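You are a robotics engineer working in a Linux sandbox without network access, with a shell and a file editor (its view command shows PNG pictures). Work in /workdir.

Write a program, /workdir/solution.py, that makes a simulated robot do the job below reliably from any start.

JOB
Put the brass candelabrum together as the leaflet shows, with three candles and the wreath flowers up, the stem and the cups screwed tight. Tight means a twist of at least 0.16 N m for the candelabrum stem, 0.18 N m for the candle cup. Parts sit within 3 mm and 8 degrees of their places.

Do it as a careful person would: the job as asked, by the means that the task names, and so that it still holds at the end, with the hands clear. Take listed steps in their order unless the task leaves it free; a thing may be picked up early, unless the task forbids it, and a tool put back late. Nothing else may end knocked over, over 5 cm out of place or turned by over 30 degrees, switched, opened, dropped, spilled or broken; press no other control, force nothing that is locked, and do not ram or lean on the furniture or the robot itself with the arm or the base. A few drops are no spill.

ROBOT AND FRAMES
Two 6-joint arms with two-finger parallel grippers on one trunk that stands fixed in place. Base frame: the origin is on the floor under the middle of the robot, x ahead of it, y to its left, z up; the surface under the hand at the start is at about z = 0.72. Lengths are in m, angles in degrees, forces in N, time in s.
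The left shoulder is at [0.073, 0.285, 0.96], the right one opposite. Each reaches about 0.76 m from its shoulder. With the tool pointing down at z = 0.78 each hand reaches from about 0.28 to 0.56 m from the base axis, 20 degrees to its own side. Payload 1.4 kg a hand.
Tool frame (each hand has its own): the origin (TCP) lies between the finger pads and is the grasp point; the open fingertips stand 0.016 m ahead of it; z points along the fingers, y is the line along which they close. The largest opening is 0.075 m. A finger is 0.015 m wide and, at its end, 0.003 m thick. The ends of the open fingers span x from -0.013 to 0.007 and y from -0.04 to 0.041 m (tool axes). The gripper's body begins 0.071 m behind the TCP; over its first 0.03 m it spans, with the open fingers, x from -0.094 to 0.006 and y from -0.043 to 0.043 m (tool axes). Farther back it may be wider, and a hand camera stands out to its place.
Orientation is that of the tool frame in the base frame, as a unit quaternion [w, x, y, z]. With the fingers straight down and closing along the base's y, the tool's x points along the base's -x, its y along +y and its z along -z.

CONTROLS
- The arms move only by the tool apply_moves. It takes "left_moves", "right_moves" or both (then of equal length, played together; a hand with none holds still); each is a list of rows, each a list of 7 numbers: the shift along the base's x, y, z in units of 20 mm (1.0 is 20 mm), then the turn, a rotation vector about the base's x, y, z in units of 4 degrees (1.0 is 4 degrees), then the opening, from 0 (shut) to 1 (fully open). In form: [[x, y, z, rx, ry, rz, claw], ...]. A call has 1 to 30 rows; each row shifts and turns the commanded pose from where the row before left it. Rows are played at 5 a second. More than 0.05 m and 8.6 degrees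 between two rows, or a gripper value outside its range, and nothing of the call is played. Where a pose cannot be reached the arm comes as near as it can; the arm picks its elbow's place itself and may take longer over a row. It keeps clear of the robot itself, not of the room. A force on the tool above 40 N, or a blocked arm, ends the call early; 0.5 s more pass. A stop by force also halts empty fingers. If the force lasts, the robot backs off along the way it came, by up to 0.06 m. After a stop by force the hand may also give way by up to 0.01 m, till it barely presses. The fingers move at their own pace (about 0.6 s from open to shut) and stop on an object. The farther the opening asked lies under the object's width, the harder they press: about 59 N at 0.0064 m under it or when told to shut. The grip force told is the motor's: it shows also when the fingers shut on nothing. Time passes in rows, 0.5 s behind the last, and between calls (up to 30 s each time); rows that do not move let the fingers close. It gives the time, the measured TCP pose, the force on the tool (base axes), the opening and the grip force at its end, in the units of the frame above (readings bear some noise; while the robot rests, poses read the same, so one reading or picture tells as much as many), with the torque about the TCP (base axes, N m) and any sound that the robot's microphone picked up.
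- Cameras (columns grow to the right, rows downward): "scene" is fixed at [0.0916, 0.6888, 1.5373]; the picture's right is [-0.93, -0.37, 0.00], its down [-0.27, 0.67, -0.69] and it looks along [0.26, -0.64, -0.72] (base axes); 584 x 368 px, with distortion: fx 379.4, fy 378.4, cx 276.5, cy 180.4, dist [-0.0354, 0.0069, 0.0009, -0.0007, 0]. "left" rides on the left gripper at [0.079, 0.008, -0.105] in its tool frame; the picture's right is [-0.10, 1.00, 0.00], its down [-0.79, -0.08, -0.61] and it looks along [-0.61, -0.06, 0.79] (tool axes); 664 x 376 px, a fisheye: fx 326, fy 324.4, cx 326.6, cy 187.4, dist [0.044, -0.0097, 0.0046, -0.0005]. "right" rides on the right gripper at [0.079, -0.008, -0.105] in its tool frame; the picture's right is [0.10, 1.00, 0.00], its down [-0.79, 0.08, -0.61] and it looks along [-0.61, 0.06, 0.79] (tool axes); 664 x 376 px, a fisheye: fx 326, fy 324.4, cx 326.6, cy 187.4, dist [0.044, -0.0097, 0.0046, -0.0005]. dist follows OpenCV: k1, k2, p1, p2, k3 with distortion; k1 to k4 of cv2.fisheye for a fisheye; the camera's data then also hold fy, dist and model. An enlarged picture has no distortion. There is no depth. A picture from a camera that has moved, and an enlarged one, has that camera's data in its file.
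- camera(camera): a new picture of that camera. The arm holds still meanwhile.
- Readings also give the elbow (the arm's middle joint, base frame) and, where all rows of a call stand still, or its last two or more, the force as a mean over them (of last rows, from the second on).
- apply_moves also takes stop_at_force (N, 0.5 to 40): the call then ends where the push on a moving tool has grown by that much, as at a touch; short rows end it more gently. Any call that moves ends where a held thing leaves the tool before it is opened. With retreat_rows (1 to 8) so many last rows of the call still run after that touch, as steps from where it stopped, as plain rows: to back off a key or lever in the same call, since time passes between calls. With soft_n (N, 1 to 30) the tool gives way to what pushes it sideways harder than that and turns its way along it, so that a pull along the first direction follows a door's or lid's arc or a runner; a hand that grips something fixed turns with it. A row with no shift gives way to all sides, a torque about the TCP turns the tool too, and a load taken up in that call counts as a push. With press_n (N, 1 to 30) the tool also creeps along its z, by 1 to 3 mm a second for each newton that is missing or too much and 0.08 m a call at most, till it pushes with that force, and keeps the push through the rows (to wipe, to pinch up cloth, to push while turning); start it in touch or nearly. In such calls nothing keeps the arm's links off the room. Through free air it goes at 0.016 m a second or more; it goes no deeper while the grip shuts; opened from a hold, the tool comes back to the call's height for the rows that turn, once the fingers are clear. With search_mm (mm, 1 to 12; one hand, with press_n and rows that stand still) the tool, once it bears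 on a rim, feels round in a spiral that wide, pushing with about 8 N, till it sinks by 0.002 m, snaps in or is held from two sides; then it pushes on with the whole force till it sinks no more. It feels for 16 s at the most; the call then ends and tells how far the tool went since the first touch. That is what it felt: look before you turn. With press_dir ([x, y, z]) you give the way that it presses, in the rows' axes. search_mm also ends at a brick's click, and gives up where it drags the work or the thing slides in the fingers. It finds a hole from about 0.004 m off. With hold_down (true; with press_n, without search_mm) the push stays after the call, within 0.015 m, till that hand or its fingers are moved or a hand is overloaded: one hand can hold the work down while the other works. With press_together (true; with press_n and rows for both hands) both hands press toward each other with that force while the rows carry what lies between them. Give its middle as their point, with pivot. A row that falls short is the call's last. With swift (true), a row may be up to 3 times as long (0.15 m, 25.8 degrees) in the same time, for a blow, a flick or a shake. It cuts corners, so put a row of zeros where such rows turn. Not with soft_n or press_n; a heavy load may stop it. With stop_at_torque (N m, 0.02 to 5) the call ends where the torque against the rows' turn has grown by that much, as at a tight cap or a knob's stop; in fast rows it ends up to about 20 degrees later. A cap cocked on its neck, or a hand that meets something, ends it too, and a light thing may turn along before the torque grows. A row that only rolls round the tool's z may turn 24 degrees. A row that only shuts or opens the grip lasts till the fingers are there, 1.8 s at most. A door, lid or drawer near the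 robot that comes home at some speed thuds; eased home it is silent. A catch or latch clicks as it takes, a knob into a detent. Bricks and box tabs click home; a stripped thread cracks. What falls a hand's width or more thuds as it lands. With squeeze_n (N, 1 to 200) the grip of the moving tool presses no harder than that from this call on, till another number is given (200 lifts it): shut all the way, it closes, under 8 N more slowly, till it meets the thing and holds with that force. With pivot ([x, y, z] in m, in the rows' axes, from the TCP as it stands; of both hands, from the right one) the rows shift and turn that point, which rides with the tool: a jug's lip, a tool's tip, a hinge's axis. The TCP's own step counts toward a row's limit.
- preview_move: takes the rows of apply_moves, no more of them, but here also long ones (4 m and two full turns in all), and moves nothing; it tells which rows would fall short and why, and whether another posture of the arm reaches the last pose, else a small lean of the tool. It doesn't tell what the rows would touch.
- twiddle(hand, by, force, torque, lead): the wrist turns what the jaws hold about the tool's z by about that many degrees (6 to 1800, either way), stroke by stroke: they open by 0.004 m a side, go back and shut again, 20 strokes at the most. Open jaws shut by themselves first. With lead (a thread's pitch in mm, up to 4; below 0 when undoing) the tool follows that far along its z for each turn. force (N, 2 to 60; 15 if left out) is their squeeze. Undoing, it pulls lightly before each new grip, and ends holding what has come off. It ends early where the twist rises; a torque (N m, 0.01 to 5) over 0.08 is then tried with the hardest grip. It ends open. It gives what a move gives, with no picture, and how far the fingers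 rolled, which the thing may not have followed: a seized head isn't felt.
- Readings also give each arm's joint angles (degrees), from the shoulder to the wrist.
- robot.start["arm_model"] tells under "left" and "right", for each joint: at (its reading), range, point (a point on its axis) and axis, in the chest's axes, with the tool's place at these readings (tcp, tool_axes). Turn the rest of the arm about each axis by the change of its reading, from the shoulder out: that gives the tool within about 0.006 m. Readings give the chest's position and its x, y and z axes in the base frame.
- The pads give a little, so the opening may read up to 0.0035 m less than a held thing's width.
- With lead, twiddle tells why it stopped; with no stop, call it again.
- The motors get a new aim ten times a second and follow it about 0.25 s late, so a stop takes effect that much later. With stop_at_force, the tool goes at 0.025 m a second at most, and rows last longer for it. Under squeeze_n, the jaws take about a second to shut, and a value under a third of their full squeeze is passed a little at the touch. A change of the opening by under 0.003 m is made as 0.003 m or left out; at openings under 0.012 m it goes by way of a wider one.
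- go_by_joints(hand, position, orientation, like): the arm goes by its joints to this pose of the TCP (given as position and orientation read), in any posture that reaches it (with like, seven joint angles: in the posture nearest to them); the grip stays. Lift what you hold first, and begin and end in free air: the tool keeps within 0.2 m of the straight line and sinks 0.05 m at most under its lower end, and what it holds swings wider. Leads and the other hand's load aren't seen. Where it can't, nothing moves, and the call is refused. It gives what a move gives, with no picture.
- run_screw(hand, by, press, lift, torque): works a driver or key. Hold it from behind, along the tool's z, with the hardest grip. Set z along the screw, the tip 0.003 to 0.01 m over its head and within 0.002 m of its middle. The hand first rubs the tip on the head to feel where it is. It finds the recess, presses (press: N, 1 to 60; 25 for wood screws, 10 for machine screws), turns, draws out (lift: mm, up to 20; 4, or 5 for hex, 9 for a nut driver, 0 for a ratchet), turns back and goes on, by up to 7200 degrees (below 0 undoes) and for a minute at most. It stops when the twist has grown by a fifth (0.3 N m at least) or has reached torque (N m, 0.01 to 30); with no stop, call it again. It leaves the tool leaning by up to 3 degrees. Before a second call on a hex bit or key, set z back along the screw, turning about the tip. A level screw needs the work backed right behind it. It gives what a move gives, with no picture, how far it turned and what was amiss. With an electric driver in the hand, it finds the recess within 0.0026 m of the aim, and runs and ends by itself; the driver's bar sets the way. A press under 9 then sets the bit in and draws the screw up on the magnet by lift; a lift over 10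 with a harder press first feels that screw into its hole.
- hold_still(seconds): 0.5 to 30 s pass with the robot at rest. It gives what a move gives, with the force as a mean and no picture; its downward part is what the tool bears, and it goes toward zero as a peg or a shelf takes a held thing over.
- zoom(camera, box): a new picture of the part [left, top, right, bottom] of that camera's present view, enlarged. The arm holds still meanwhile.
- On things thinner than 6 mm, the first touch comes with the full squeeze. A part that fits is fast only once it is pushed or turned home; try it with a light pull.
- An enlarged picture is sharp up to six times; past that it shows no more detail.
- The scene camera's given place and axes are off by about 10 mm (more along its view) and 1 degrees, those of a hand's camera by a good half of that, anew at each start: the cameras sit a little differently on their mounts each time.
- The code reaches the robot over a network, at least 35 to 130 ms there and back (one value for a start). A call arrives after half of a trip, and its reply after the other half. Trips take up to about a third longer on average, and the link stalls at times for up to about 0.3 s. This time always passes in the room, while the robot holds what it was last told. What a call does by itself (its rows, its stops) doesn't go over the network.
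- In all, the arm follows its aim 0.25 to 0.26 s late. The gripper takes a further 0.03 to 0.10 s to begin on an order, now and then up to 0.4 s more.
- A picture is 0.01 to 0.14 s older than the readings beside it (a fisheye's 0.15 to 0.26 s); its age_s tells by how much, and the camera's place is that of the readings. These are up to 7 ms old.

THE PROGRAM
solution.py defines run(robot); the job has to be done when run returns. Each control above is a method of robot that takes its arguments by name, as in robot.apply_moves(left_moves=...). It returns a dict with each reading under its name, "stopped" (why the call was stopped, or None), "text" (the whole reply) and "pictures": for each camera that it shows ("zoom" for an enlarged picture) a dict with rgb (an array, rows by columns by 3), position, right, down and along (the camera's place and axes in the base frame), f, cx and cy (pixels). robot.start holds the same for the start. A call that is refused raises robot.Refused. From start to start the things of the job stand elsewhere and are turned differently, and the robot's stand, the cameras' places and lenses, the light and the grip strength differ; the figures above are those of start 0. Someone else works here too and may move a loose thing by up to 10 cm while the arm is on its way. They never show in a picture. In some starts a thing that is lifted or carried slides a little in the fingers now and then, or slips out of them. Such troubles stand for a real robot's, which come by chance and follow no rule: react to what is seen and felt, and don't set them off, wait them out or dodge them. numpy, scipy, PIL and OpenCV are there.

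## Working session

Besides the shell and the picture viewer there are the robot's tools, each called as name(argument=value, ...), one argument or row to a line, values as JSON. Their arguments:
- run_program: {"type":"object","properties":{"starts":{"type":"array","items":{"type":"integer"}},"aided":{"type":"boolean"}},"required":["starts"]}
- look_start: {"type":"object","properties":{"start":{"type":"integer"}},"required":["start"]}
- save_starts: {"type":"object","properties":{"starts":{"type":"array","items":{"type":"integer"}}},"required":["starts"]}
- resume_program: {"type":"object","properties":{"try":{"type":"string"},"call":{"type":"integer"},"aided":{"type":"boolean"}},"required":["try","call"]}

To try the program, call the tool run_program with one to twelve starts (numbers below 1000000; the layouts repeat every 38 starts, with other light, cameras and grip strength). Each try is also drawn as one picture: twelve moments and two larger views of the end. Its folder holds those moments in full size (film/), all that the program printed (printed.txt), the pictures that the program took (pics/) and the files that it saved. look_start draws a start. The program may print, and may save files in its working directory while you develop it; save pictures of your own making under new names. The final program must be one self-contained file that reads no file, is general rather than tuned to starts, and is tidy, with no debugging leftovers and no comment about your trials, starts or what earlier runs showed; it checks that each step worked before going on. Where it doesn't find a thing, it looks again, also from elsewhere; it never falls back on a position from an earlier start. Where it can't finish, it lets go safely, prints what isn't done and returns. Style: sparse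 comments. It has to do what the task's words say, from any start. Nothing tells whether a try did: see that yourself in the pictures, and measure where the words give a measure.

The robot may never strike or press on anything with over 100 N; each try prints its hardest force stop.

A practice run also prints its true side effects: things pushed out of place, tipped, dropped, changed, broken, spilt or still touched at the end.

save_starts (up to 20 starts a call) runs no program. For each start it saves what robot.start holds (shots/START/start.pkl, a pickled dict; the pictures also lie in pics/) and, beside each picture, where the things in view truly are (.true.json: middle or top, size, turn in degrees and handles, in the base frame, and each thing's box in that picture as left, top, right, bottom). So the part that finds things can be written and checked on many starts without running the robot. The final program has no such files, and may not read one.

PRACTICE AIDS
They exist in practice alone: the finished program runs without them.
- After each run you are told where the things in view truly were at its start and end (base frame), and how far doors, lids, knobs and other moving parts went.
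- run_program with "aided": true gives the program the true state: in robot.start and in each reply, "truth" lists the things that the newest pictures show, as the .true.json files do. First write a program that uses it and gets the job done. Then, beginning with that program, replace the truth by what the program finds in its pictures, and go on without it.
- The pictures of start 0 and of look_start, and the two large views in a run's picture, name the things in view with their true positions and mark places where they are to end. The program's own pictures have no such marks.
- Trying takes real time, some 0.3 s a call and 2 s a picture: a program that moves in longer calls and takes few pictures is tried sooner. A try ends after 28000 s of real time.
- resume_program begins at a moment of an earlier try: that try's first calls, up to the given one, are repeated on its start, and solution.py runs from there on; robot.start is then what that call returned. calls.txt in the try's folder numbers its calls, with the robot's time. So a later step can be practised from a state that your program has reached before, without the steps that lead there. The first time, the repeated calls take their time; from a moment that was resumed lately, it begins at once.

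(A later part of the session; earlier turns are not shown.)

```bash
cd /workdir && cat src/f_hands.py
```

```text
# ---------------------------------------------------------------- handling

Grip = collections.namedtuple("Grip", "height width force opening release")
GRIPS = {
    "foot": Grip(0.041, 0.008, 60, 0.028, 0.02), "stem": Grip(0.036, 0.029, 60, 0.044, 0.041),
    "wreath": Grip(0.01, 0.02, 8, 0.04, 0.028), "cross": Grip(0.013, 0.026, 60, 0.046, 0.038),
    "pan": Grip(0.012, 0.0515, 22, 0.068, 0.065), "cup": Grip(0.023, 0.028, 22, 0.043, 0.039),
    "candle": Grip(0.08, 0.022, 18, 0.04, 0.034), "branch": Grip(0.0, 0.009, 60, 0.026, 0.02),
}
WREATH_WALL = 0.046
YAWS = np.arange(-180, 180, 10) * DEG
Plan = collections.namedtuple("Plan", "cost arm hold goal")


def grip_of(part):
    return GRIPS["branch" if part.kind == "cross" and lies(part) else part.kind]


def grasps(part):
    """Tool poses that grip a part across its axis, or a fallen cross arm by a branch, and what speaks against each."""
    if part.kind == "cross" and lies(part):
        branches = [Part("branch", part.p + part.rot @ [s * 0.0365, 0, -0.013], part.rot @ turn(-Y * s * 15 * DEG), part.shape) for s in (1, -1)]
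        return [np.concatenate(a) for a in zip(*map(grasps, branches))]
    slant = 2.0 if inverted(part) else 0.0 if lies(part) else 0.3
    part = flipped(part) if inverted(part) else part
    frame = part.rot
    if part.kind != "cross" and part.axis[2] < 0.98:
        frame = np.c_[unit(Z - part.axis * part.axis[2]), unit(np.cross(part.axis, Z)), part.axis]
    spins = np.array([0, np.pi]) if part.kind == "cross" else YAWS
    tilts = np.arange(-150, 151, 5 if lies(part) or part.kind == "cross" else 10) * DEG
    spin, tilt = (a.ravel() for a in np.meshgrid(spins, tilts))
    rot = frame @ downward(spin, tilt)
    keep = (rot[:, 2, 2] < -np.cos(61 * DEG)) & (np.abs(rot[:, 2, 1]) < np.sin(36 * DEG))
    rot, tilt = rot[keep], tilt[keep]
    p = np.tile(part.at(GRIPS[part.kind].height), (len(rot), 1))
    if part.kind == "wreath":
        p = np.vstack([p + s * WREATH_WALL * rot[:, :, 1] for s in (1, -1)])
        rot, tilt = np.vstack([rot @ turn(X * s * 14 * DEG) for s in (1, -1)]), np.r_[tilt, tilt]
        p = p - 0.007 * rot[:, :, 2]
    tips = hand_skin(GRIPS[part.kind].width + 0.006)
    floor = max(TABLE, part.p[2] + {"pan": -0.001, "foot": 0.0265}.get(part.kind, -1))
    lift = np.maximum(floor + 0.0005 - p[:, 2] - (rot[:, 2] @ tips[tips[:, 2] > 0, :3].T).min(1), 0)
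    roll = np.abs(rot[:, 2, 1])
    against = 2 * roll + 4 * roll ** 2 + 30 * lift + slant * np.abs(tilt)
    return p - rot[:, :, 2] * (lift / -rot[:, 2, 2])[:, None], rot, np.where(lift < 0.009, against, np.inf)


def tool_for(hold, p, rot):
    """The tool poses that bring a held part to the given poses."""
    tool = rot @ hold.rot.T
    return p - tool @ hold.p, tool


class Hands:
    """Both arms, with what is known of the things around them."""

    def __init__(self, robot):
        self.arms = left, right = Arm(robot, "left"), Arm(robot, "right")
        left.other, right.other = right, left
        self.parts, self.fixtures, self.clutter = [], [], []
        self.rng = np.random.default_rng(0)
        self.setbacks = 0

    def solids(self, arm, skip=(), other=None):
        parts = [solid for part in self.parts if part not in (*skip, arm.part) for solid in solids_of(part)]
        return self.fixtures + self.clutter + parts + arm_solids(arm.other, other)

    def travel(self, arm, goal, rest=1):
        if np.abs(goal - arm.q).max() < 2 * DEG:
            return
        stops = route(arm, goal, self.solids(arm), hand_skin(arm.gap, arm.hold))
        if stops is None:
            raise Trouble(f"the {arm.hand} arm finds no clear way")
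        pace = 0.6 if arm.part and arm.part.kind == "foot" else 1.0
        path = np.vstack([arm.sweep(b, a, pace) for a, b in zip([arm.q, *stops], stops)])
        stopped = arm.follow(path, rest=rest)
        if stopped:
            raise Trouble(f"the {arm.hand} arm was {stopped}")

    def park(self, arm):
        self.travel(arm, PARK, rest=0)

    def watch(self, arm, points, elevations, skip=(), prefer=None):
        """Brings a hand's camera to where it sees the points, if it can."""
        solids, skin = self.solids(arm), hand_skin(arm.gap, arm.hold)
        working = [solid._replace(centre=solid.centre + Z * rise) for solid in arm_solids(arm.other) for rise in (-0.04, 0.045)]
        q, along, cost = viewpoints(arm, points.mean(0), solids + working, skin, elevations, self.rng)
        if not len(q):
            return
        p, rot = arm.chain.pose(q)
        cost = cost + 3 * (1 - in_sight(p + rot @ arm.eye, points, self.solids(arm, skip))) + 0.05 * norm(q - arm.q)
        for k in np.argsort(cost + (prefer(along) if prefer else 0))[:3]:
            if route(arm, q[k], solids, skin) is not None:
                log("  watch", arm.hand, np.round(along[k], 2), round(cost[k], 2))
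                return self.travel(arm, q[k], rest=2)

    def nearer(self, part):
        return min(self.arms, key=lambda arm: norm(arm.chain.points[0] - part.p))

    def whim(self, rots):
        """A random liking for some turns of the hand, so that a grip that keeps failing gives way to another."""
        return 0.8 * max(self.setbacks - 1, 0) * (3 + (rots * turn(self.rng.normal(0, 2, 3))).sum((-1, -2)))

    def plan(self, part, p, rot, extra=0.0, rise=0.04):
        """The cheapest way to grip a part and bring it to one of the given poses, or None."""
        plans = []
        tool_p, tool_rot, against = grasps(part)
        against = against + self.whim(tool_rot)
        for arm in self.arms:
            cost = rate(arm, tool_p, tool_rot, self.solids(arm, other=PARK), hand_skin(grip_of(part).opening), against, most=1000)
            holds = {}
            for k in np.argsort(cost)[:np.isfinite(cost).sum()]:
                hold = part.within(tool_p[k], tool_rot[k])
                holds.setdefault((*np.round(hold.axis * 30), round(hold.p[1] / 0.04)), (cost[k], hold))
            if not holds:
                continue
            holds = list(holds.values())
            tools = [np.concatenate(a) for a in zip(*[tool_for(hold, p, rot) for _, hold in holds])]
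            before = np.concatenate([np.broadcast_to(c + extra, len(p)) for c, _ in holds])
            cost = rate(arm, *tools, self.solids(arm, [part], PARK), hand_skin(grip_of(part).release), before, rise)
            k, j = divmod(cost.argmin(), len(p))
            if np.isfinite(cost.min()):
                plans.append(Plan(cost.min(), arm, holds[k][1], Part(part.kind, p[j], rot[j])))
        return min(plans, key=lambda plan: plan.cost, default=None)

    def grip_plan(self, part, more=()):
        """The cheapest way to grip a part, wherever it is to go."""
        p, rot, against = grasps(part)
        skin = hand_skin(grip_of(part).opening)
        cost = np.array([rate(arm, p, rot, [*self.solids(arm, other=PARK), *more], skin, against + self.whim(rot)) for arm in self.arms])
        side, k = divmod(cost.argmin(), len(p))
        return Plan(cost[side, k], self.arms[side], part.within(p[k], rot[k]), None)

    def refine(self, arm, part):
        """Corrects the pose of a part that is at rest; one that may have tipped is looked at from more sides."""
        radius = SIZES[part.kind] + 0.015
        near = [other for other in self.parts if other is not part and norm(other.p - part.p) < 0.2]
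        views = [arm.zoom(part.middle, radius)]
        score, seen = best_pose(part, views, near)
        if part.kind in ("wreath", "pan", "cup") and 0.2 < score < 0.78 + inverted(seen):
            points = ring(part.middle + Z * 0.008, Z, radius / 2, 6)
            for _ in range(2):
                before = unit([part.middle - v.p for v in views])
                self.watch(arm, points, (45, 70) if part.kind == "wreath" else (30, 50), [part],
                           lambda along: 2 * (np.maximum(along @ before.T, 0) ** 2).sum(1))
                views.append(arm.zoom(part.middle, radius))
            score, seen = best_pose(seen, views, near)
        keep(views, "refine")
        log("  refine", part.kind, len(views), round(score, 2), (seen.middle - part.middle) * 1e3, np.round(seen.axis, 2))
        if score < (0.4 if len(views) == 1 else 0.5):
            raise Lost(f"the {part.kind} is not where it was")
        part.p, part.rot = seen.p, seen.rot

    def pick(self, arm, part, hold):
        """Grips and lifts a part; returns False if it lies so differently that a new plan is needed."""
        self.park(arm.other)
        arm.grip(grip_of(part).opening)
        p, rot = tool_for(hold, part.p, part.rot)
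        top = max(piece[:, 2].max() for piece in part.pieces())
        for rise in (np.clip(top + 0.026 - p[2], 0.04, 0.07), 0.04):
            q, room = arm.solve(p + Z * rise, rot)
            if room > DEG and clearance(arm, q, self.solids(arm), hand_skin(arm.gap)) > 0.002:
                break
        self.travel(arm, q, rest=2)
        before = part.copy()
        self.refine(arm, part)
        if norm(part.middle - before.middle) > 0.006 or angle(part.axis, before.axis) > 10 * DEG:
            return False
        self.travel(arm, q, rest=2)
        p, rot = tool_for(hold, part.p, swing(before.axis, part.axis) @ before.rot if part.kind != "cross" else part.rot)
        if arm.line(p, rot) is None:
            return False
        arm.origin = part.copy()
        self.seize(arm, part, grip_of(part), hold, p - Z * 0.004 * inverted(part), rot)
        arm.follow(arm.solve(p + np.outer([0.008, 0.016, 0.024, 0.032, 0.04], Z), np.tile(rot, (5, 1, 1)))[0], rest=1)
        if part.kind == "candle" and not lies(part):
            self.check_hold(arm)
        return True

    def check_hold(self, arm):
        """Notes it if the held candle has slid down between the fingers."""
        candle = arm.part
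        views = [arm.zoom(candle.at(0.03), 0.07)]
        keep(views, "hold")
        trials = [Part(candle.kind, candle.at(-slide), candle.rot) for slide in np.arange(0, 0.031, 0.006)]
        scores = np.array([fit([trial], views, [spread_of(0.0015, 0.003, 0.03, 1e-3)], loose=leeway([1e-5])).shares[0] for trial in trials])
        log("  hold", np.round(scores, 2), [round((candle.p - k.p)[2] * 1e3) for k in trials])
        if scores.max() > max(scores[0] + 0.06, 0.6):
            candle.p = candle.at((trials[scores.argmax()].p - candle.p) @ candle.axis)
            arm.hold = candle.within(*arm.pose)

    def seize(self, arm, part, grip, hold, p, rot):
        """Moves the open hand to a pose, shuts it on a part and notes how that is held."""
        for _ in range(3):
            if arm.move(p, rot, step=0.012, rest=1) or norm(arm.p - p) > 0.009:
                raise Lost(f"the hand met something on its way to the {part.kind}")
            log("pick", part.kind, arm.hand, (arm.p - p) * 1e3, "tilt", np.round(angle(hold.axis, -Z) / DEG), hold.p)
            if norm(arm.p - p) < 0.0025:
                break
        arm.grip(0, grip.force)
        arm.wait(3)
        log("  gap", arm.gap, arm.grip_force)
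        if not -0.004 < arm.gap - grip.width < (0.011 if part.kind == "wreath" else 0.004):
            raise Lost(f"the fingers missed the {part.kind}")
        seen = part.within(*arm.pose)
        spin = swing(seen.axis, seen.axis * [1, 0, 1] + Y * (seen if part.kind == "wreath" else hold).axis[1])
        centre = seen.at(grip.height) * [1, 0, 1] + Y * hold.at(grip.height)[1]
        arm.part, arm.clamp, arm.hold = part, grip, Part(part.kind, centre - spin @ seen.axis * grip.height, spin @ seen.rot)

    def meeting(self, giver, taker, n=50000):
        """A hold for the taker, a posture for the giver that offers it, and the one that the taker sets out from."""
        part, model = giver.part, Part(giver.part.kind, Z)
        p, rot, against = grasps(model)
        k = self.rng.choice(np.flatnonzero(np.isfinite(against) & (rot[:, 2, 2] < -0.9)), n)
        at = self.rng.uniform([0.26, -0.2, 0.92], [0.46, 0.2, 1.12], (n, 3))
        turned = swing(Z, self.rng.normal(Y * taker.side, 0.5, (n, 3))) @ turn(Z * self.rng.uniform(-np.pi, np.pi, (n, 1)))
        tool_p, tool_rot = at + np.einsum("nij,nj->ni", turned, p[k] - model.p), turned @ rot[k]
        give, give_room = giver.solve(*tool_for(giver.hold, at, turned))
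        take, take_room = taker.solve(np.array([tool_p, tool_p - 0.05 * tool_rot[:, :, 2]]), tool_rot)
        usable = np.flatnonzero(np.minimum(give_room, take_room.min(0)) > 6 * DEG)
        cost = strain(give, give_room) + strain(take, take_room).max(0) + 3 * against[k]
        choices = []
        for j in usable[np.argsort(cost[usable])][:600]:
            free = clearance(taker, take[:, j], self.solids(taker, [part], give[j]), hand_skin(GRIPS[part.kind].opening))
            if free[0] > -0.008 and free[1] > 0.008 and clearance(giver, give[j], self.solids(giver), hand_skin(giver.gap, giver.hold)) > 0.02:
                choices.append((cost[j] - 200 * min(free[0], 0.002), j))
        log("  meeting", len(usable), len(choices), min(choices, default=0))
        if not choices:
            raise Trouble(f"the {part.kind} can't be passed from hand to hand")
        j = min(choices)[1]
        return model.within(p[k[j]], rot[k[j]]), give[j], take[1, j]

    def hand_over(self, giver):
        """Passes the held part to the other hand, which takes it from its upper side; returns that arm."""
        part, taker = giver.part, giver.other
        hold, give, take = self.meeting(giver, taker)
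        self.travel(giver, give, rest=2)
        taker.grip(GRIPS[part.kind].opening)
        self.travel(taker, take, rest=2)
        views = [arm.zoom(part.middle, SIZES[part.kind] + 0.015) for arm in (taker, giver)]
        keep(views, "over")
        if seek([part], views, [spread_of(0.003, 0.003, 0.08, 0.08)], loose=leeway([1e-5, 0.002])).shares[0] < 0.35:
            raise Lost(f"the {part.kind} is not to be seen in the hand")
        log("  over", (part.within(*giver.pose).p - giver.hold.p) * 1e3, part.within(*giver.pose).axis)
        self.seize(taker, part, GRIPS[part.kind], hold, *tool_for(hold, part.p, part.rot))
        taker.origin = giver.origin
        self.let_go(giver)
        taker.wait()
        return taker

    def bring(self, arm, goal, rise):
        """Carries the held part to above its goal."""
        q, room = arm.solve(*tool_for(arm.hold, goal.p + Z * rise, goal.rot))
        if room < -DEG:
            raise Trouble(f"the {arm.hand} arm can't bring the {goal.kind} to its place")
        self.travel(arm, q)

    def let_go(self, arm):
        part, arm.part, arm.hold = arm.part, None, None
        arm.follow(arm.q, free=False)
        arm.grip(max(arm.clamp.release, arm.gap + 0.008))
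        self.withdraw(arm)

    def withdraw(self, arm):
        """Takes the hand up and away from what is near its fingers."""
        p, rot = arm.pose
        ways = []
        for way, far in itertools.product((Z, unit(Z - rot[:, 2]), -rot[:, 2]), (0.045, 0.025)):
            path = arm.line(p + way * far, rot, 0.012)
            if path is not None:
                free = np.minimum(clearance(arm, path, self.solids(arm), hand_skin(arm.gap, arm.hold)), 0.012)
                ways.append((-free.mean() - 0.1 * far, len(ways), path))
        if ways:
            arm.follow(min(ways)[2], rest=1)

    def set_down(self, arm, goal):
        part = arm.part
        self.bring(arm, goal, 0.035)
        arm.move(*tool_for(arm.hold, goal.p + Z * 0.006, goal.rot), step=0.01)
        arm.move(*tool_for(arm.hold, goal.p - Z * 0.002, goal.rot), step=0.004, rest=1, free=False)
        rest = Part(part.kind, [*part.p[:2], goal.p[2]], swing(part.axis, goal.axis) @ part.rot)
        self.let_go(arm)
        part.p, part.rot = rest.p, rest.rot
```

```bash
cd /workdir && sed -n 1,330p src/g_job.py
```

```text
# ---------------------------------------------------------------- the job

STEPS = [("foot", 0), ("stem", 0), ("wreath", 0), ("cross", 0), ("pan", 1), ("pan", -1), ("pan", 0),
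         ("cup", 0), ("cup", 1), ("cup", -1), ("candle", 1), ("candle", -1), ("candle", 0)]
HEIGHTS = {"stem": 0.024, "wreath": 0.006, "cross": 0.097, "pan": 0.117, "cup": 0.12, "candle": 0.134}
THREEFOLD = ("pan", "cup", "candle")
SLIDE = {"stem": 0.008, "wreath": 0.008, "cross": 0.031, "pan": 0.009, "cup": 0.004, "candle": 0.022}
SHORT = {"stem": 0.004, "wreath": 0.004, "cross": 0.0, "pan": 0.002, "cup": 0.004, "candle": 0.0}
KNOBS = {"stem": (0.076, 0.026), "cup": (0.034, 0.0296)}
PITCH = 0.00125
RUN_UP = 900 * DEG


def seat(kind, stud):
    """Where a part belongs: in the frame of the foot or, on an outer stud, in that of the cross arm."""
    return X * SPAN * stud + Z * (HEIGHTS[kind] - 0.121 * abs(stud))


def upright(rot):
    return swing(rot[:, 2], Z) @ rot


class Job(Hands):
    def __init__(self, robot):
        super().__init__(robot)
        self.foot = self.site = self.hidden = self.edge = self.wall = None
        self.mounted, self.done = {}, set()
        self.turned = collections.defaultdict(float)

    @property
    def step(self):
        return next((step for step in STEPS if step not in self.done), None)

    # -- the room

    def explore(self):
        """Calibrates the arms and finds the things on the table."""
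        for arm in self.arms:
            arm.follow(arm.sweep(PARK))
        arms = {arm.hand: arm for arm in self.arms}
        seen = {arm.hand: survey(arm) for arm in self.arms}
        self.hidden = {hand: own_fingers(views) for hand, views in seen.items()}
        views = seen["left"] + seen["right"]
        points, *doubt = calibrate(arms, views, self.hidden)
        self.fixtures.append(leaflet(points))
        scan = Scan(views, self.hidden, doubt=0.002)
        recalibrate(arms, views, [part for part in scan.parts(COUNTS) if part.kind not in ("wreath", "pan") and not scan.propped(part)], *doubt)
        keep(views, "survey")
        self.take_in(Scan(views, self.hidden))

    def take_in(self, scan, perched=None):
        known = [part for part in self.parts if part in (self.foot, perched, *self.mounted.values())]
        wanted = {kind: n - sum(part.kind == kind for part in known) for kind, n in COUNTS.items()}
        self.parts = known + scan.parts(wanted, known, [solid for solid in self.fixtures if solid.round])
        self.foot = next((part for part in self.parts if part.kind == "foot"), None)
        self.clutter = scan.clutter(self.parts)
        holders = scan.holders([part for part in self.parts if part not in known])
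        self.fixtures += [new for new in holders if distance(np.r_[new.centre[:2], TABLE + 0.004], self.fixtures) > 0]
        if self.edge is None and self.parts:
            edges = scan.near_edge()
            self.edge, self.wall = max(edges), min(edges) + 0.385
            self.fixtures += surroundings(edges, self.parts)
        for part in filter(inverted, self.parts):
            with contextlib.suppress(Trouble):
                self.park(self.nearer(part).other)
                self.watch(self.nearer(part), ring(part.middle + Z * 0.008, Z, 0.02, 6), (30, 50), [part])
                self.refine(self.nearer(part), part)
        log("scene", [(part.kind, np.round(part.middle, 3).tolist(), round(angle(part.axis, Z) / DEG)) for part in self.parts], self.edge, self.wall)

    def look_again(self):
        """Looks over the table from new places, and finds the candelabrum and the loose parts anew."""
        views = []
        for arm in self.arms:
            if arm.part:
                self.park(arm)
        for arm in (arm for arm in self.arms if not arm.part):
            self.park(arm.other)
            arm.grip(OPENING)
            for q in np.clip(SURVEY + self.rng.normal(0, 3 * DEG, SURVEY.shape), LOW + 4 * DEG, HIGH - 4 * DEG):
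                solids, skin = self.solids(arm), hand_skin(OPENING)
                if clearance(arm, q, solids, skin) > 0.02 and arm.chain.pose(q)[0][2] > TABLE + 0.13 and route(arm, q, solids, skin) is not None:
                    self.travel(arm, q, rest=2)
                    views.append(arm.look())
            self.park(arm)
        keep(views, "again")
        if len(views) < 4:
            raise Trouble("the hands find no places to look from")
        if self.foot and all(arm.part is not self.foot for arm in self.arms):
            self.find_candelabrum(Scan(views, self.hidden))
        if all(arm.part is None for arm in self.arms):
            perched = self.perched(*self.step) if self.done and self.step else None
            screens = [piece for part in self.mounted.values() if part.kind != "wreath" for piece in part.pieces()]
            self.take_in(Scan(views, self.hidden, screens), perched)

    def perched(self, kind, stud):
        """The part that was last known over this seat, if it has stayed there; it counts as put on if it sits."""
        place = self.place_of(kind, stud)
        for part in [part for part in self.loose(kind) if norm((part.p - place)[:2]) < 0.07 and part.p[2] > place[2] - 0.02]:
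            part.p, part.rot = place, upright(part.rot)
            with contextlib.suppress(Lost):
                if self.sits(self.viewer(part, stud), part, stud):
                    self.mounted[kind, stud] = part
                return part
        return None

    def loose(self, kind):
        return [part for part in self.parts if part.kind == kind and part not in self.mounted.values()]

    def find_candelabrum(self, scan):
        guesses = sorted([*scan.guesses("foot", False), *scan.guesses("wreath", False)], key=lambda pair: -pair[0])
        spins = sorted(YAWS[9:27], key=abs) if self.cross else [0.0]
        others = [part for part in self.mounted.values() if part.kind == "wreath"]
        home, best = self.built(), (0.3, None)
        for p, spin in itertools.product([self.foot.p] + [guess.p for _, guess in guesses[:3]], spins):
            self.stand(np.r_[p[:2], TABLE], np.eye(3), turn(Z * spin) @ upright(home[-1].rot))
            built = self.built()
            score = fit(built, scan.nearest(built[0]), [self.steadiness(0.006, 0.1)], others, 0.008, 7).shares.mean()
            if score > best[0]:
                best = score, built
            if score > 0.6:
                break
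        log("candelabrum", round(best[0], 2), best[1] and (best[1][0].p - home[0].p) * 1e3)
        built = best[1] or home
        self.stand(built[0].p, built[0].rot, built[-1].rot)
        self.site = Part("foot", self.foot.p)
        if best[1] is None:
            raise Lost("the candelabrum is not to be seen")

    # -- the candelabrum

    @property
    def cross(self):
        return self.mounted.get(("cross", 0))

    def base(self, stud):
        return self.cross if stud else self.foot

    def place_of(self, kind, stud=0):
        return self.base(stud).p + self.base(stud).rot @ seat(kind, stud)

    def mouth(self, kind, stud):
        """Where a part first meets its stud or cup."""
        return self.place_of(kind, stud) + self.base(stud).axis * (SLIDE[kind] + SHORT[kind])

    def stand(self, p, rot, cross_rot=None):
        """Notes the pose of the foot and the turn of the cross arm; what is on them follows."""
        self.foot.p, self.foot.rot = p, rot
        for (kind, stud), part in self.mounted.items():
            part.p = self.place_of(kind, stud)
            part.rot = self.base(stud).rot if kind != "cross" else part.rot if cross_rot is None else cross_rot

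    def built(self, without=None):
        """The foot and, once it is on, the cross arm, each as one part with the brass and wax that it bears."""
        shapes = {self.foot: [*SHAPES["foot"]], self.cross: [*SHAPES["cross"]]}
        for (kind, stud), part in self.mounted.items():
            if kind not in ("wreath", "cross") and part is not without:
                shapes[self.base(stud)] += [piece + seat(kind, stud) for piece in SHAPES[kind]]
        return [Part(base.kind, base.p, base.rot, shape) for base, shape in shapes.items() if base]

    def steadiness(self, shift, spin):
        """The covariance of the built parts; the cross arm rocks on the stem until the middle cup is tight."""
        trunk, *crown = self.built()
        spread = spread_of(shift, min(shift, 0.002), 0.005, 1e-3)
        if not crown:
            return spread
        link = np.eye(12)
        link[6:, :6], link[6:9, 3:6] = np.eye(6), -skew(crown[0].middle - trunk.middle)
        return link @ linalg.block_diag(spread, spread_of(4e-4, 3e-4, 0.01 if ("cup", 0) in self.done else 0.035, spin)) @ link.T

    def free_candle(self, part):
        """Such a candle is looked at whole, as only its tip shows how deep it sits."""
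        return part.kind == "candle" and all(arm.part is not part for arm in self.arms)

    def close_up(self, arm, part):
        if part.kind == "wreath":
            return arm.zoom(part.middle, SIZES["wreath"] + 0.015)
        if self.free_candle(part):
            return arm.zoom(part.at(0.042), 0.09)
        return arm.zoom(part.at(min(part.height / 4, 0.02)) + (self.foot.p - part.p) * [0.2, 0.2, 0], max(SIZES[part.kind] + 0.005, 0.06))

    def measure(self, arm, part, stud, views=None, doubt=1.0):
        """Finds the candelabrum and a part near it in close-ups; returns the covariance of their offset."""
        views = views or [self.close_up(hand, part) for hand in self.arms]
        keep(views, part.kind)
        loose = leeway([1e-5 if v.hand == arm.hand else 1.3e-3 for v in views])
        wreath, held = part.kind == "wreath", arm.part is part
        built, seen = self.built(part), part.copy()
        brass = (self.foot, *self.mounted.values(), part)
        others = [other for other in self.parts if other not in brass or other.kind == "wreath"]
        spreads = [spread_of(0.003, 0.003, 0.05, 0.1 if part.kind == "cross" else 1e-3), self.steadiness(0.002 * doubt, 0.05)]
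        if wreath:
            match = seek(built, views, spreads[1:], others, loose)
            for v in views:
                v.p, v.rot = v.fitted
            flowers = fit_flowers(seen, views, spread_of(0.004, 0.002, 0.04, 1) if held else spread_of(0.005, 0.001, 0.01, 1))
            shares, offset = [flowers / 8, *match.shares], np.zeros((3, 3))
        else:
            if held:
                tool = linalg.block_diag(arm.rot, arm.rot)
                spreads[0] = tool * np.square([3e-3 * doubt, 4e-4, 3e-3 * doubt, 0.015, 0.08, 0.015]) @ tool.T
            match = seek([seen, *built], views, spreads, others, loose, [0, len(built)])
            base, effect = built[abs(stud)], np.zeros((3, len(match.covariance)))
            effect[:, :6] = np.c_[np.eye(3), -skew(seen.p - seen.middle)]
            effect[:, 6 + 6 * abs(stud):][:, :6] = -np.c_[np.eye(3), -skew(seen.p - base.middle)]
            shares, offset = match.shares, effect @ match.covariance @ effect.T
        log("  measure", part.kind, len(views), np.round(shares, 2), round(match.surprise, 1), "sd", np.round(np.sqrt(np.diag(offset)) * 1e3, 1), "hold", np.round((seen.middle - part.middle) @ arm.rot * 1e3, 1), np.round(turn_of(swing(part.axis, seen.axis)) @ arm.rot / DEG, 1), "base", np.round((built[0].at(0.1) - self.foot.at(0.1)) * 1e3, 1), self.cross and np.round(turn_of(self.cross.rot.T @ built[-1].rot) / DEG, 1))
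        if max(shares[1:]) < 0.4:
            raise Lost("the candelabrum is not where it was")
        self.stand(built[0].p, built[0].rot, built[-1].rot)
        if stud:
            self.stand(self.foot.p + built[1].p - self.cross.p, self.foot.rot)
        if shares[0] < 0.35:
            return np.eye(3)
        part.p, part.rot = seen.p, seen.rot
        if held:
            arm.hold = seen.within(*arm.pose)
        return offset

    def second_view(self, arm, part, stud, weak):
        """Sets the other hand's camera to look at a seat, across the direction that is least known."""
        skip = [self.foot, part] + [other for key, other in self.mounted.items() if key[1] == stud or key[0] == "cross"]
        if part.kind == "wreath":
            return self.watch(arm.other, self.place_of("wreath") + FLOWERS, (46, 62), skip[:2])
        heights = (0.004, 0.07, 0.09) if self.free_candle(part) else (-0.012, 0.004, 0.016)
        points = np.vstack([ring(self.mouth(part.kind, stud) + Z * h, Z, 0.016, 4) for h in heights])
        row = (self.cross or part).rot[:, 0] * (part.kind != "stem")
        before = unit(part.p - arm.other.camera()[0])

        def awkward(along):
            same = np.maximum(along @ before, 0) ** 16
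            return 3 * (along @ weak) ** 2 + 0.7 * (1 - np.abs(along @ arm.rot[:, 1])) - 1.5 * along[:, 2] + 2 * (along @ row) ** 6 + 2 * same

        self.watch(arm.other, points, (10, 50), skip, awkward)

    def locate(self, arm, part, stud, within=0.0006):
        """Looks from more and more places, till it is known well enough where a part is against its seat."""
        self.stand(self.site.p, self.site.rot)
        views, weak = [self.close_up(arm, part)], unit(part.p - arm.camera()[0])
        for _ in range(3):
            self.second_view(arm, part, stud, weak)
            views.append(self.close_up(arm.other, part))
            variances, ways = np.linalg.eigh(self.measure(arm, part, stud, views))
            if variances[-1] < within ** 2:
                self.site.p = np.r_[(self.site.p + self.foot.at(0.1 if self.mounted else 0))[:2] / 2, (self.site.p + self.foot.p)[2] / 2]
                break
            weak = ways[:, -1] if variances[-1] < 1 else weak
        if variances[-1] > 0.003 ** 2:
            raise Lost(f"the {part.kind} is not to be seen at its place")
        return views

    def viewer(self, part, stud):
        """Sets the nearer hand to look at a seat, and returns it."""
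        arm = self.nearer(part)
        self.second_view(arm.other, part, stud, np.zeros(3))
        return arm

    def sits(self, arm, part, stud, views=None):
        """Whether a part that has been let go is seen in its place, or on its thread."""
        def home():
            off = part.p - self.place_of(part.kind, stud)
            log("  sits", part.kind, off * 1e3, round(angle(part.axis, Z) / DEG, 1))
            return (norm(off[:2]) < (0.002 if part.kind == "wreath" else 0.003) and off[2] < (0.006 if part.kind in KNOBS else 0.003)
                    and angle(part.axis, self.base(stud).axis) < 7 * DEG)

        if np.trace(self.measure(arm, part, stud, views)) < 0.001 ** 2 and home():
            return True
        self.locate(arm, part, stud, 0.0008)
        return home()

    def confirm(self, arm, kind, stud, views=None):
        """Checks that a part is still in its place; if not, its step is to be done again."""
        part = self.mounted.pop((kind, stud))
        self.done.remove((kind, stud))
        if not self.sits(arm, part, stud, views):
            raise Lost(f"the {kind} has left its place")
        self.mounted[kind, stud] = part
        self.done.add((kind, stud))

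    # -- where to build

    def spots(self, part, radius):
        """Free places on the table, with how free each is."""
        xs, ys = np.arange(self.edge + radius + 0.01, self.wall - radius, 0.01), np.arange(-0.4, 0.4, 0.01)
        grid = np.stack(np.meshgrid(xs, ys, TABLE), -1).reshape(-1, 3)
        solids = self.fixtures + self.clutter + [s for other in self.parts if other is not part for s in solids_of(other)]
        room = np.minimum(distance(grid + Z * 0.004, solids, radius + 0.04), distance(grid + Z * 0.03, solids, radius + 0.04))
        return grid[room > radius], room[room > radius] - radius

    def stud_cost(self, p):
        """How ill places suit a stud: for reach, and for what stands or lies around them."""
        small = [part for part in self.parts if part.kind in THREEFOLD]
        reach = np.array([norm((p - arm.chain.points[0])[..., :2]) for arm in self.arms])
        supplier = int(sum(part.p[1] for part in small) < 0)
        cost = np.maximum(reach.min(0) / 0.04 - 10.5, 0) ** 2 + np.maximum(reach[supplier] / 0.08 - 5.5, 0) ** 2
        cost += np.maximum(8 - p[..., 0] / 0.04, 0) ** 2 + np.maximum(3 - (self.wall - p[..., 0]) / 0.04, 0) ** 2
        for part in small:
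            cost += np.maximum((3.4 if part.kind == "candle" else 2.4) - norm((p - part.middle)[..., :2]) / 0.04, 0) ** 2 / 2
        return cost

    def cross_cost(self, p):
        return sum(self.stud_cost(p[..., None, :] + s * SPAN * heading(YAWS)) for s in (1, -1))

    def set_foot(self):
        """Moves the foot to where both hands can work on it, unless it is there."""
        for _ in range(4):
            spots, free = self.spots(self.foot, SIZES["foot"] + 0.008)
            spots, free = np.vstack([self.foot.p, spots]), np.r_[0.01, free]
            reach = np.max([norm((spots - arm.chain.points[0])[:, :2]) for arm in self.arms], 0)
            cost = 2 * self.stud_cost(spots) + self.cross_cost(spots).min(1) + np.maximum(reach / 0.04 - 11, 0) ** 2 + np.maximum(1 - free / 0.025, 0)
            best = 1 + np.argsort(cost[1:])[:30]
            log("spot", np.round(spots[0], 3), round(cost[0], 1), np.round(spots[best[:1]], 3), cost[best[:1]])
            arm = next((arm for arm in self.arms if arm.part), None)
            if not arm and cost[0] < cost.min() + 1.5:
                return
            p, rot = spots[best].repeat(12, 0), np.tile(turn(np.outer(YAWS[::3], Z)), (len(best), 1, 1))
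            if not arm:
                plan = self.plan(self.foot, p, rot, cost[best].repeat(12))
                if plan is None:
                    return
                if not self.pick(plan.arm, self.foot, plan.hold):
                    continue
                arm = plan.arm
            self.set_down(arm, self.goal_for(arm, p, rot, cost[best].repeat(12), 0.04))
            return self.refine(arm, self.foot)
        raise Trouble("the foot could not be picked up")

    # -- fetching
```

```bash
cd /workdir && sed -n 331,650p src/g_job.py; cat dev/drop.py dev/full.py
```

```text
    def goals(self, kind, stud):
        """The poses in which a part may be brought to its seat, their extra costs and the height it comes from."""
        rot = turn(np.outer(YAWS, Z))
        p = np.tile(self.place_of(kind, stud) + Z * SHORT[kind], (len(rot), 1))
        return p, rot, self.cross_cost(self.foot.p) if kind == "cross" else 0.0, 0.135 if kind == "wreath" else 0.02 + SLIDE[kind]

    def goal_for(self, arm, p, rot, extra, rise):
        """The best of the poses for the part as it is held; if there is none, the part is put back."""
        kind = arm.part.kind
        cost = rate(arm, *tool_for(arm.hold, p, rot), self.solids(arm, other=PARK), hand_skin(arm.clamp.release) - [0, 0, 0, 0.002], extra, rise)
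        if not np.isfinite(cost.min()):
            self.put_aside(arm)
            raise Trouble(f"the {kind} can't be brought to its place as it is held")
        return Part(kind, p[cost.argmin()], rot[cost.argmin()])

    def rests(self, part, flat, n=500):
        """Random poses of a part at rest on free places of the table, and how cramped each is."""
        spots, free = self.spots(part, SIZES[part.kind] + 0.008)
        if not len(spots):
            raise Trouble(f"there is no room for the {part.kind}")
        at = self.rng.integers(len(spots), size=n)
        rots = turn(np.outer(self.rng.uniform(-np.pi, np.pi, n), Z)) @ (lying(0) if flat else np.eye(3))
        places = spots[at] + flat * (Z * POSES[part.kind, flat][0] - rots[:, :, 2] * part.height / 2)
        return places, rots, 0.5 * np.maximum(1 - free[at] / 0.03, 0) ** 2

    def put_aside(self, arm):
        """Lays the held part back where it came from, or else on a free place of the table."""
        part, origin = arm.part, arm.origin
        choices = [(origin.p[None], origin.rot[None], [9 if part.kind == "candle" or origin.p[2] > TABLE + 0.03 else -2])]
        choices += [self.rests(part, flat, 1500) for kind, flat in POSES if kind == part.kind != "cross"]
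        places, rots, extra = (np.concatenate(a) for a in zip(*choices))
        k = rate(arm, *tool_for(arm.hold, places, rots), self.solids(arm, other=PARK), hand_skin(arm.clamp.opening), extra).argmin()
        self.park(arm.other)
        self.withdraw(arm)
        self.set_down(arm, Part(part.kind, places[k], rots[k]))

    def restage(self, part, p, rot, extra, rise, more=()):
        """A plan to lay a part down where it can be gripped so as to bring it to one of the poses."""
        flat = lies(part)
        model = Part(part.kind, Z * (TABLE + flat * POSES[part.kind, flat][0]), lying(0) if flat else np.eye(3))
        tool_p, tool_rot, against = grasps(model)
        usable = np.flatnonzero(np.isfinite(against) & (np.abs(tool_rot[:, 0, 1]) < 0.01) & (tool_rot[:, 1, 1] > (-1.1 if flat else 0)) & (np.abs(tool_rot[:, 2, 1]) < 0.3))
        skin = hand_skin(GRIPS[part.kind].opening)
        found = []
        for arm, k in itertools.product(self.arms, usable):
            hold, solids = model.within(tool_p[k], tool_rot[k]), self.solids(arm, [part], PARK)
            after = against[k] + rate(arm, *tool_for(hold, p, rot), solids, skin, extra, rise).min()
            if np.isfinite(after):
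                places, rots, cramped = self.rests(part, flat)
                wide = skin + [0, 0, 0, 0.003] * (skin[:, 3:] > 0.0025)
                cost = rate(arm, *tool_for(hold, places, rots), [*solids, *more], wide, after + cramped, most=60)
                found += [(cost[j], places[j], rots[j]) for j in np.flatnonzero(np.isfinite(cost))]
        if not found:
            return None
        cost, places, rots = (np.array(a) for a in zip(*sorted(found, key=lambda f: f[0])[:300]))
        if flat:
            part.rot = swing(lying(np.arctan2(part.axis[1], part.axis[0]))[:, 2], part.axis) @ lying(np.arctan2(part.axis[1], part.axis[0]))
        return self.plan(part, places, rots, 1.5 * cost)

    def make_room(self):
        """Moves the small parts that would be hard to get at once the cross arm is on."""
        crown = drum(self.foot.at(0.06), self.foot.at(0.135), SPAN + 0.027)
        for part in [part for part in self.parts if part.kind in ("pan", "cup") and norm((part.p - self.foot.p)[:2]) < 0.25]:
            if self.grip_plan(part, [crown]).cost > min(self.grip_plan(part).cost + 1.5, 9):
                plan = self.restage(part, *self.goals(part.kind, 0), [crown])
                log("room", part.kind, part.p, plan and plan.goal.p)
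                if plan and self.pick(plan.arm, part, plan.hold):
                    self.set_down(plan.arm, plan.goal)

    def fetch(self, kind, stud):
        """Picks up a loose part of a kind; returns the arm that holds it."""
        for attempt in range(8):
            goals = self.goals(kind, stud)
            loose = [part for part in self.loose(kind) if norm(part.p - self.place_of(kind, stud)) < 0.04] or self.loose(kind)
            if not loose:
                raise Lost(f"no loose {kind} is to be seen")
            plans = [(plan.cost, True, plan, part) for part in loose if (plan := self.plan(part, *goals))]
            if kind != "cross" and (not plans or attempt == 0 and min(plan[0] for plan in plans) > 2.5):
                plans += [(plan.cost + 0.5, False, plan, part) for part in loose if (plan := self.restage(part, *goals))]
            plans = plans or [(plan.cost, False, plan, part) for part in loose if (plan := self.grip_plan(part)).cost < np.inf]
            if not plans:
                raise Trouble(f"neither hand can bring a {kind} to its place")
            _, direct, plan, part = min(plans, key=lambda plan: plan[0])
            log("plan" if direct else "restage", kind, stud, [round(plan[0], 2) for plan in plans], plan.arm.hand, plan.goal and (plan.goal.p, plan.goal.axis))
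            if self.pick(plan.arm, part, plan.hold):
                if direct:
                    return plan.arm
                if plan.goal is None:
                    return self.hand_over(plan.arm)
                self.set_down(plan.arm, plan.goal)
        raise Trouble(f"the {kind} could not be picked up")

    # -- fitting together

    def carry(self, arm, p, **options):
        """Moves the held part, upright, in a straight line."""
        arm.move(*tool_for(arm.hold, p, upright(arm.part.rot)), **options)

    def lay_wreath(self, arm):
        """Centres the held wreath just above the foot."""
        wreath = arm.part
        self.locate(arm, wreath, 0)
        for attempt in range(16):
            aim = self.place_of("wreath") + Z * SHORT["wreath"]
            self.carry(arm, aim, step=0.004, rest=1)
            if norm((wreath.p - aim)[:2]) < 0.0007 + 5e-5 * attempt and abs(wreath.p[2] - aim[2]) < 0.0025:
                self.measure(arm, wreath, 0)
                log("  wreath", attempt, (wreath.p - self.place_of("wreath")) * 1e3)
                if norm((wreath.p - self.place_of("wreath"))[:2]) < 0.0012:
                    return

    def insert(self, arm, kind, stud):
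        """Lowers the held part onto its stud or into its cup again and again; returns whether it went in."""
        part, bias = arm.part, np.zeros(3)
        rocks = kind == "pan" and stud != 0

        def offset():
            seen = np.trace(self.measure(arm, part, stud, doubt=0.4)) < 0.003 ** 2
            return part.p - self.mouth(kind, stud) if seen else np.zeros(3)

        for attempt in range(24):
            if attempt % 6 == 0:
                views = self.locate(arm, part, stud, 0.0012 if kind == "candle" else 0.0006)
                if kind == "cup":
                    self.confirm(arm, "pan", stud, views)
            elif rocks:
                offset()
            aim = self.mouth(kind, stud) - bias
            level = self.cross.p[2] + 0.007 if rocks else aim[2]
            self.carry(arm, aim + Z * 0.003, step=0.003, rest=1)
            self.carry(arm, np.r_[aim[:2], level - (0.0095 if rocks else 0.006)], step=0.0015, rest=1, free=False)
            off = offset()
            log("  peck", np.round(bias[:2] * 1e3, 1), np.round(off * 1e3, 1), arm.force)
            bias[:2] += np.clip(off[:2], -0.003, 0.003) / min(attempt + 3, 5)
            for _ in range(3):
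                if off[2] > -0.0022 or norm(off[:2]) > 0.006:
                    break
                self.carry(arm, np.r_[part.p[:2], level - SLIDE[kind]], step=0.002, rest=1, free=False, push=-2 * Z * (kind != "pan"))
                off = offset()
                log("  down", np.round(off * 1e3, 1), arm.force)
                if off[2] < -max(0.3 * SLIDE[kind], 0.0025) and norm(off[:2]) < 0.005:
                    return True
            self.carry(arm, np.r_[part.p[:2], max(aim[2], level) + 0.007], step=0.004, rest=1)
        return False

    def stroke_for(self, kind, stud, gap):
        """The arm and the lean of its hand that turn a part farthest at a time, and both ends of the stroke."""
        p = np.tile(self.place_of(kind, stud) + Z * KNOBS[kind][0], (72, 1))
        skin = hand_skin(gap) + [0, 0, 0, 0.003]
        choices = []
        for arm, lean in itertools.product(self.arms, np.array([0, 10, 20]) * DEG):
            yaws = np.arange(-180, 180, 5) * DEG - arm.side * arm.chain.solve(p[0], downward(0))[0][0]
            solids = self.solids(arm, [self.mounted[kind, stud]], PARK)
            runs, count = ndimage.label(np.isfinite(rate(arm, p, downward(yaws, lean), solids, skin, rise=0.03)))
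            for span in (yaws[runs == k + 1] for k in range(count)):
                trim = max(np.ptp(span) - 190 * DEG, 0) / 2
                if np.ptp(span) > 44 * DEG:
                    choices.append((np.ptp(span) - 1.8 * trim - 4 * lean, arm, lean, span[-1] - trim, span[0] + trim))
        if not choices:
            raise Trouble(f"neither hand can turn the {kind}")
        return max(choices, key=lambda choice: choice[0])[1:]

    def screw(self, kind, stud):
        """Runs a part down its thread with a light grip, then turns it against its stop till it gives no more."""
        key = kind, stud
        height, width = KNOBS[kind]
        gap = width + 0.014
        arm, lean, first, last = self.stroke_for(kind, stud, gap)
        log("screw", kind, stud, arm.hand, round(first / DEG), round(last / DEG), round(lean / DEG))

        def knob():
            return self.place_of(kind, stud) + Z * (height + max(SHORT[kind] - self.turned[key] / (2 * np.pi) * PITCH, 0))

        def roll(start, end, step, press=0.0, **options):
            yaws = np.linspace(start, end, int(abs(end - start) / step) + 2)[1:]
            stopped = arm.follow(arm.solve(np.tile(knob(), (len(yaws), 1)), downward(yaws, lean))[0], push=-press * Z, **options)
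            middle = (start + end) / 2
            return stopped, middle + wrap(np.arctan2(-arm.rot[1, 0], -arm.rot[0, 0]) - middle)

        def clasp(force):
            arm.grip(0, force)
            arm.wait(2)
            if abs(arm.gap - width) > 0.004:
                del self.mounted[key], self.turned[key]
                raise Lost(f"the {kind} is not on its stud")

        self.park(arm.other)
        arm.grip(gap)
        self.travel(arm, arm.solve(knob() + Z * 0.03, downward(first, lean))[0], rest=2)
        arm.move(knob(), downward(first, lean), step=0.012, rest=1)
        press, twist = (2, 0.28) if stud else (14, 0.36)
        firm, yaw = 0, first
        while firm < (1 if self.turned[key] > RUN_UP else 3):
            if self.turned[key] > 8 * 2 * np.pi:
                del self.mounted[key], self.turned[key]
                raise Trouble(f"the {kind} turns without getting tight")
            clasp(20)
            stopped, end = roll(yaw, last, 7 * DEG, free=False, stop_at_torque=0.1)
            self.turned[key], yaw = self.turned[key] + yaw - end, end
            log("  stroke", bool(stopped), round(self.turned[key] / DEG), arm.gap, arm.torque, arm.force, np.round((arm.p - knob()) * 1e3, 1))
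            for _ in range(4 if stopped else 0):
                if yaw - last < 17 * DEG:
                    arm.grip(gap)
                    _, yaw = roll(yaw, min(first, last + 70 * DEG), 7 * DEG)
                clasp(50)
                roll(yaw, yaw - 0.4 * DEG, 0.12 * DEG, press, free=False)
                before = arm.p
                stopped, end = roll(yaw - 0.4 * DEG, yaw - 15 * DEG, DEG, press, free=False, stop_at_torque=twist)
                gain, yaw = yaw - end, end
                self.turned[key] += gain
                dragged = bool(stud) and norm((arm.p - before)[:2]) > 0.005
                log("  tighten", bool(stopped), round(gain / DEG, 1), arm.gap, arm.torque, arm.force, np.round((arm.p - before) * 1e3, 1))
                if not stopped:
                    arm.follow(arm.q, free=False)
                if dragged or gain < 5 * DEG:
                    firm += 3 if dragged else 1
                    break
            arm.grip(gap)
            if firm < (1 if self.turned[key] > RUN_UP else 3):
                _, yaw = roll(yaw, first, 7 * DEG)
        self.withdraw(arm)

    def put_on(self, kind, stud):
        """Brings a part to its seat and lets it go; returns whether it sits."""
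        arm = next((arm for arm in self.arms if arm.part), None) or self.fetch(kind, stud)
        part, goals = arm.part, self.goals(kind, stud)
        self.park(arm.other)
        self.bring(arm, self.goal_for(arm, *goals), goals[-1])
        self.carry(arm, self.mouth(kind, stud) + Z * (0 if kind == "wreath" else 0.01), step=0.012, rest=1)
        if kind in ("pan", "cup"):
            arm.grip(0, 60)
        if kind == "wreath":
            self.lay_wreath(arm)
        elif not self.insert(arm, kind, stud):
            self.put_aside(arm)
            raise Trouble(f"the {kind} does not go on")
        self.let_go(arm)
        part.p, part.rot = np.r_[part.p[:2], self.place_of(kind, stud)[2]], upright(part.rot)
        if kind not in KNOBS and not self.sits(arm, part, stud):
            return False
        self.mounted[kind, stud] = part
        self.stand(self.site.p, self.site.rot)
        return True

    def install(self, kind, stud):
        if kind == "foot":
            self.set_foot()
            self.site = Part(kind, self.foot.p)
            return
        if kind in ("stem", "cross") and (kind, stud) not in self.mounted and not any(arm.part for arm in self.arms):
            self.make_room()
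        if (kind, stud) not in self.mounted and not any(self.put_on(kind, stud) for _ in range(5)):
            raise Trouble(f"the {kind} does not come to sit in its place")
        if kind in KNOBS:
            self.screw(kind, stud)

    # -- the whole

    def inspect(self):
        for stud in (1, -1, 0):
            self.confirm(self.viewer(self.mounted["candle", stud], stud), "candle", stud)

    def recover(self):
        """Gets both hands clear after a setback."""
        for arm in self.arms:
            arm.resync()
            with contextlib.suppress(Lost):
                arm.wait()
            if not arm.part and not arm.opening:
                arm.grip(arm.gap + 0.014)
            if clearance(arm, arm.q, self.solids(arm), hand_skin(arm.gap, arm.hold)) < 0.015:
                self.withdraw(arm)

    def work(self, refused):
        stale = any(sum(part.kind == kind for part in self.parts) < n for kind, n in COUNTS.items())
        for _ in range(len(STEPS) + 16):
            try:
                for arm in self.arms:
                    if arm.part and (arm.part.kind != self.step[0] or self.setbacks > 1):
                        self.put_aside(arm)
                if stale:
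                    self.look_again()
                stale, step = False, self.step
                if self.foot is None:
                    raise Lost("the foot is not to be seen")
                if step is None:
                    return self.inspect()
                self.install(*step)
                self.done.add(step)
                self.setbacks = 0
                log("== done", step)
            except (Trouble, refused) as trouble:
                log("!! setback", self.step, trouble)
                stale, self.setbacks = True, self.setbacks + 1
                if self.setbacks > 4:
                    raise
                self.recover()

    def finish(self, refused):
        """Puts back what is still held and takes the hands clear."""
        with contextlib.suppress(Trouble, refused):
            self.recover()
        for arm in self.arms:
            with contextlib.suppress(Trouble, refused):
                if arm.part:
                    self.put_aside(arm)
            with contextlib.suppress(Trouble, refused):
                self.park(arm)


def run(robot):
    job = Job(robot)
    try:
        job.explore()
        job.work(robot.Refused)
    except (Trouble, robot.Refused) as trouble:
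        print(f"Stopped: {trouble}.")
    job.finish(robot.Refused)
    left = [kind for kind, stud in STEPS if (kind, stud) not in job.done]
    print("Not done: " + ", ".join(left) + "." if left else "The candelabrum is put together.")
# fault injection: DROPS = {kind: which pick of that kind}, UNTIL = number of steps
_send,_seize=Arm.send,Hands.seize
PICKS=collections.Counter();FUSE={}
def seize(self,arm,part,*a):
    _seize(self,arm,part,*a);PICKS[part.kind]+=1
    if PICKS[part.kind] in DROPS.get(part.kind,()): FUSE[arm.hand]=int(np.random.default_rng().integers(3,7 if part.kind=='foot' else 15))
def send(self,rows,**o):
    if self.hand in FUSE and self.part:
        k=FUSE[self.hand];FUSE[self.hand]-=len(rows)
        if k<=len(rows):
            del FUSE[self.hand];log('DROP',self.part.kind,k)
            rows=rows[:k-1]+[[*r[:6],min((self.gap+.014)/OPENING,1)] for r in (rows+[[0]*7]*4)[k-1:k+2]+[[0]*7]*2]+[[0]*7]*4
            part=self.part;_send(self,rows,**o);log('DROP failed');return None
    return _send(self,rows,**o)
Arm.send,Hands.seize=send,seize
del STEPS[UNTIL:]
if UNTIL<13: Job.inspect=lambda s:None
def main(robot):
    if globals().get('FROM'): job=thaw(FROM,CALL,robot)
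    else: job=Job(robot);robot.job=job
    try:
        if not globals().get('FROM'): job.explore()
        job.work(robot.Refused)
    except (Trouble,robot.Refused) as t: log('STOPPED',t)
    job.finish(robot.Refused)
    log('LEFT',[s for s in STEPS if s not in job.done]);print('LEFT',[s for s in STEPS if s not in job.done])
```

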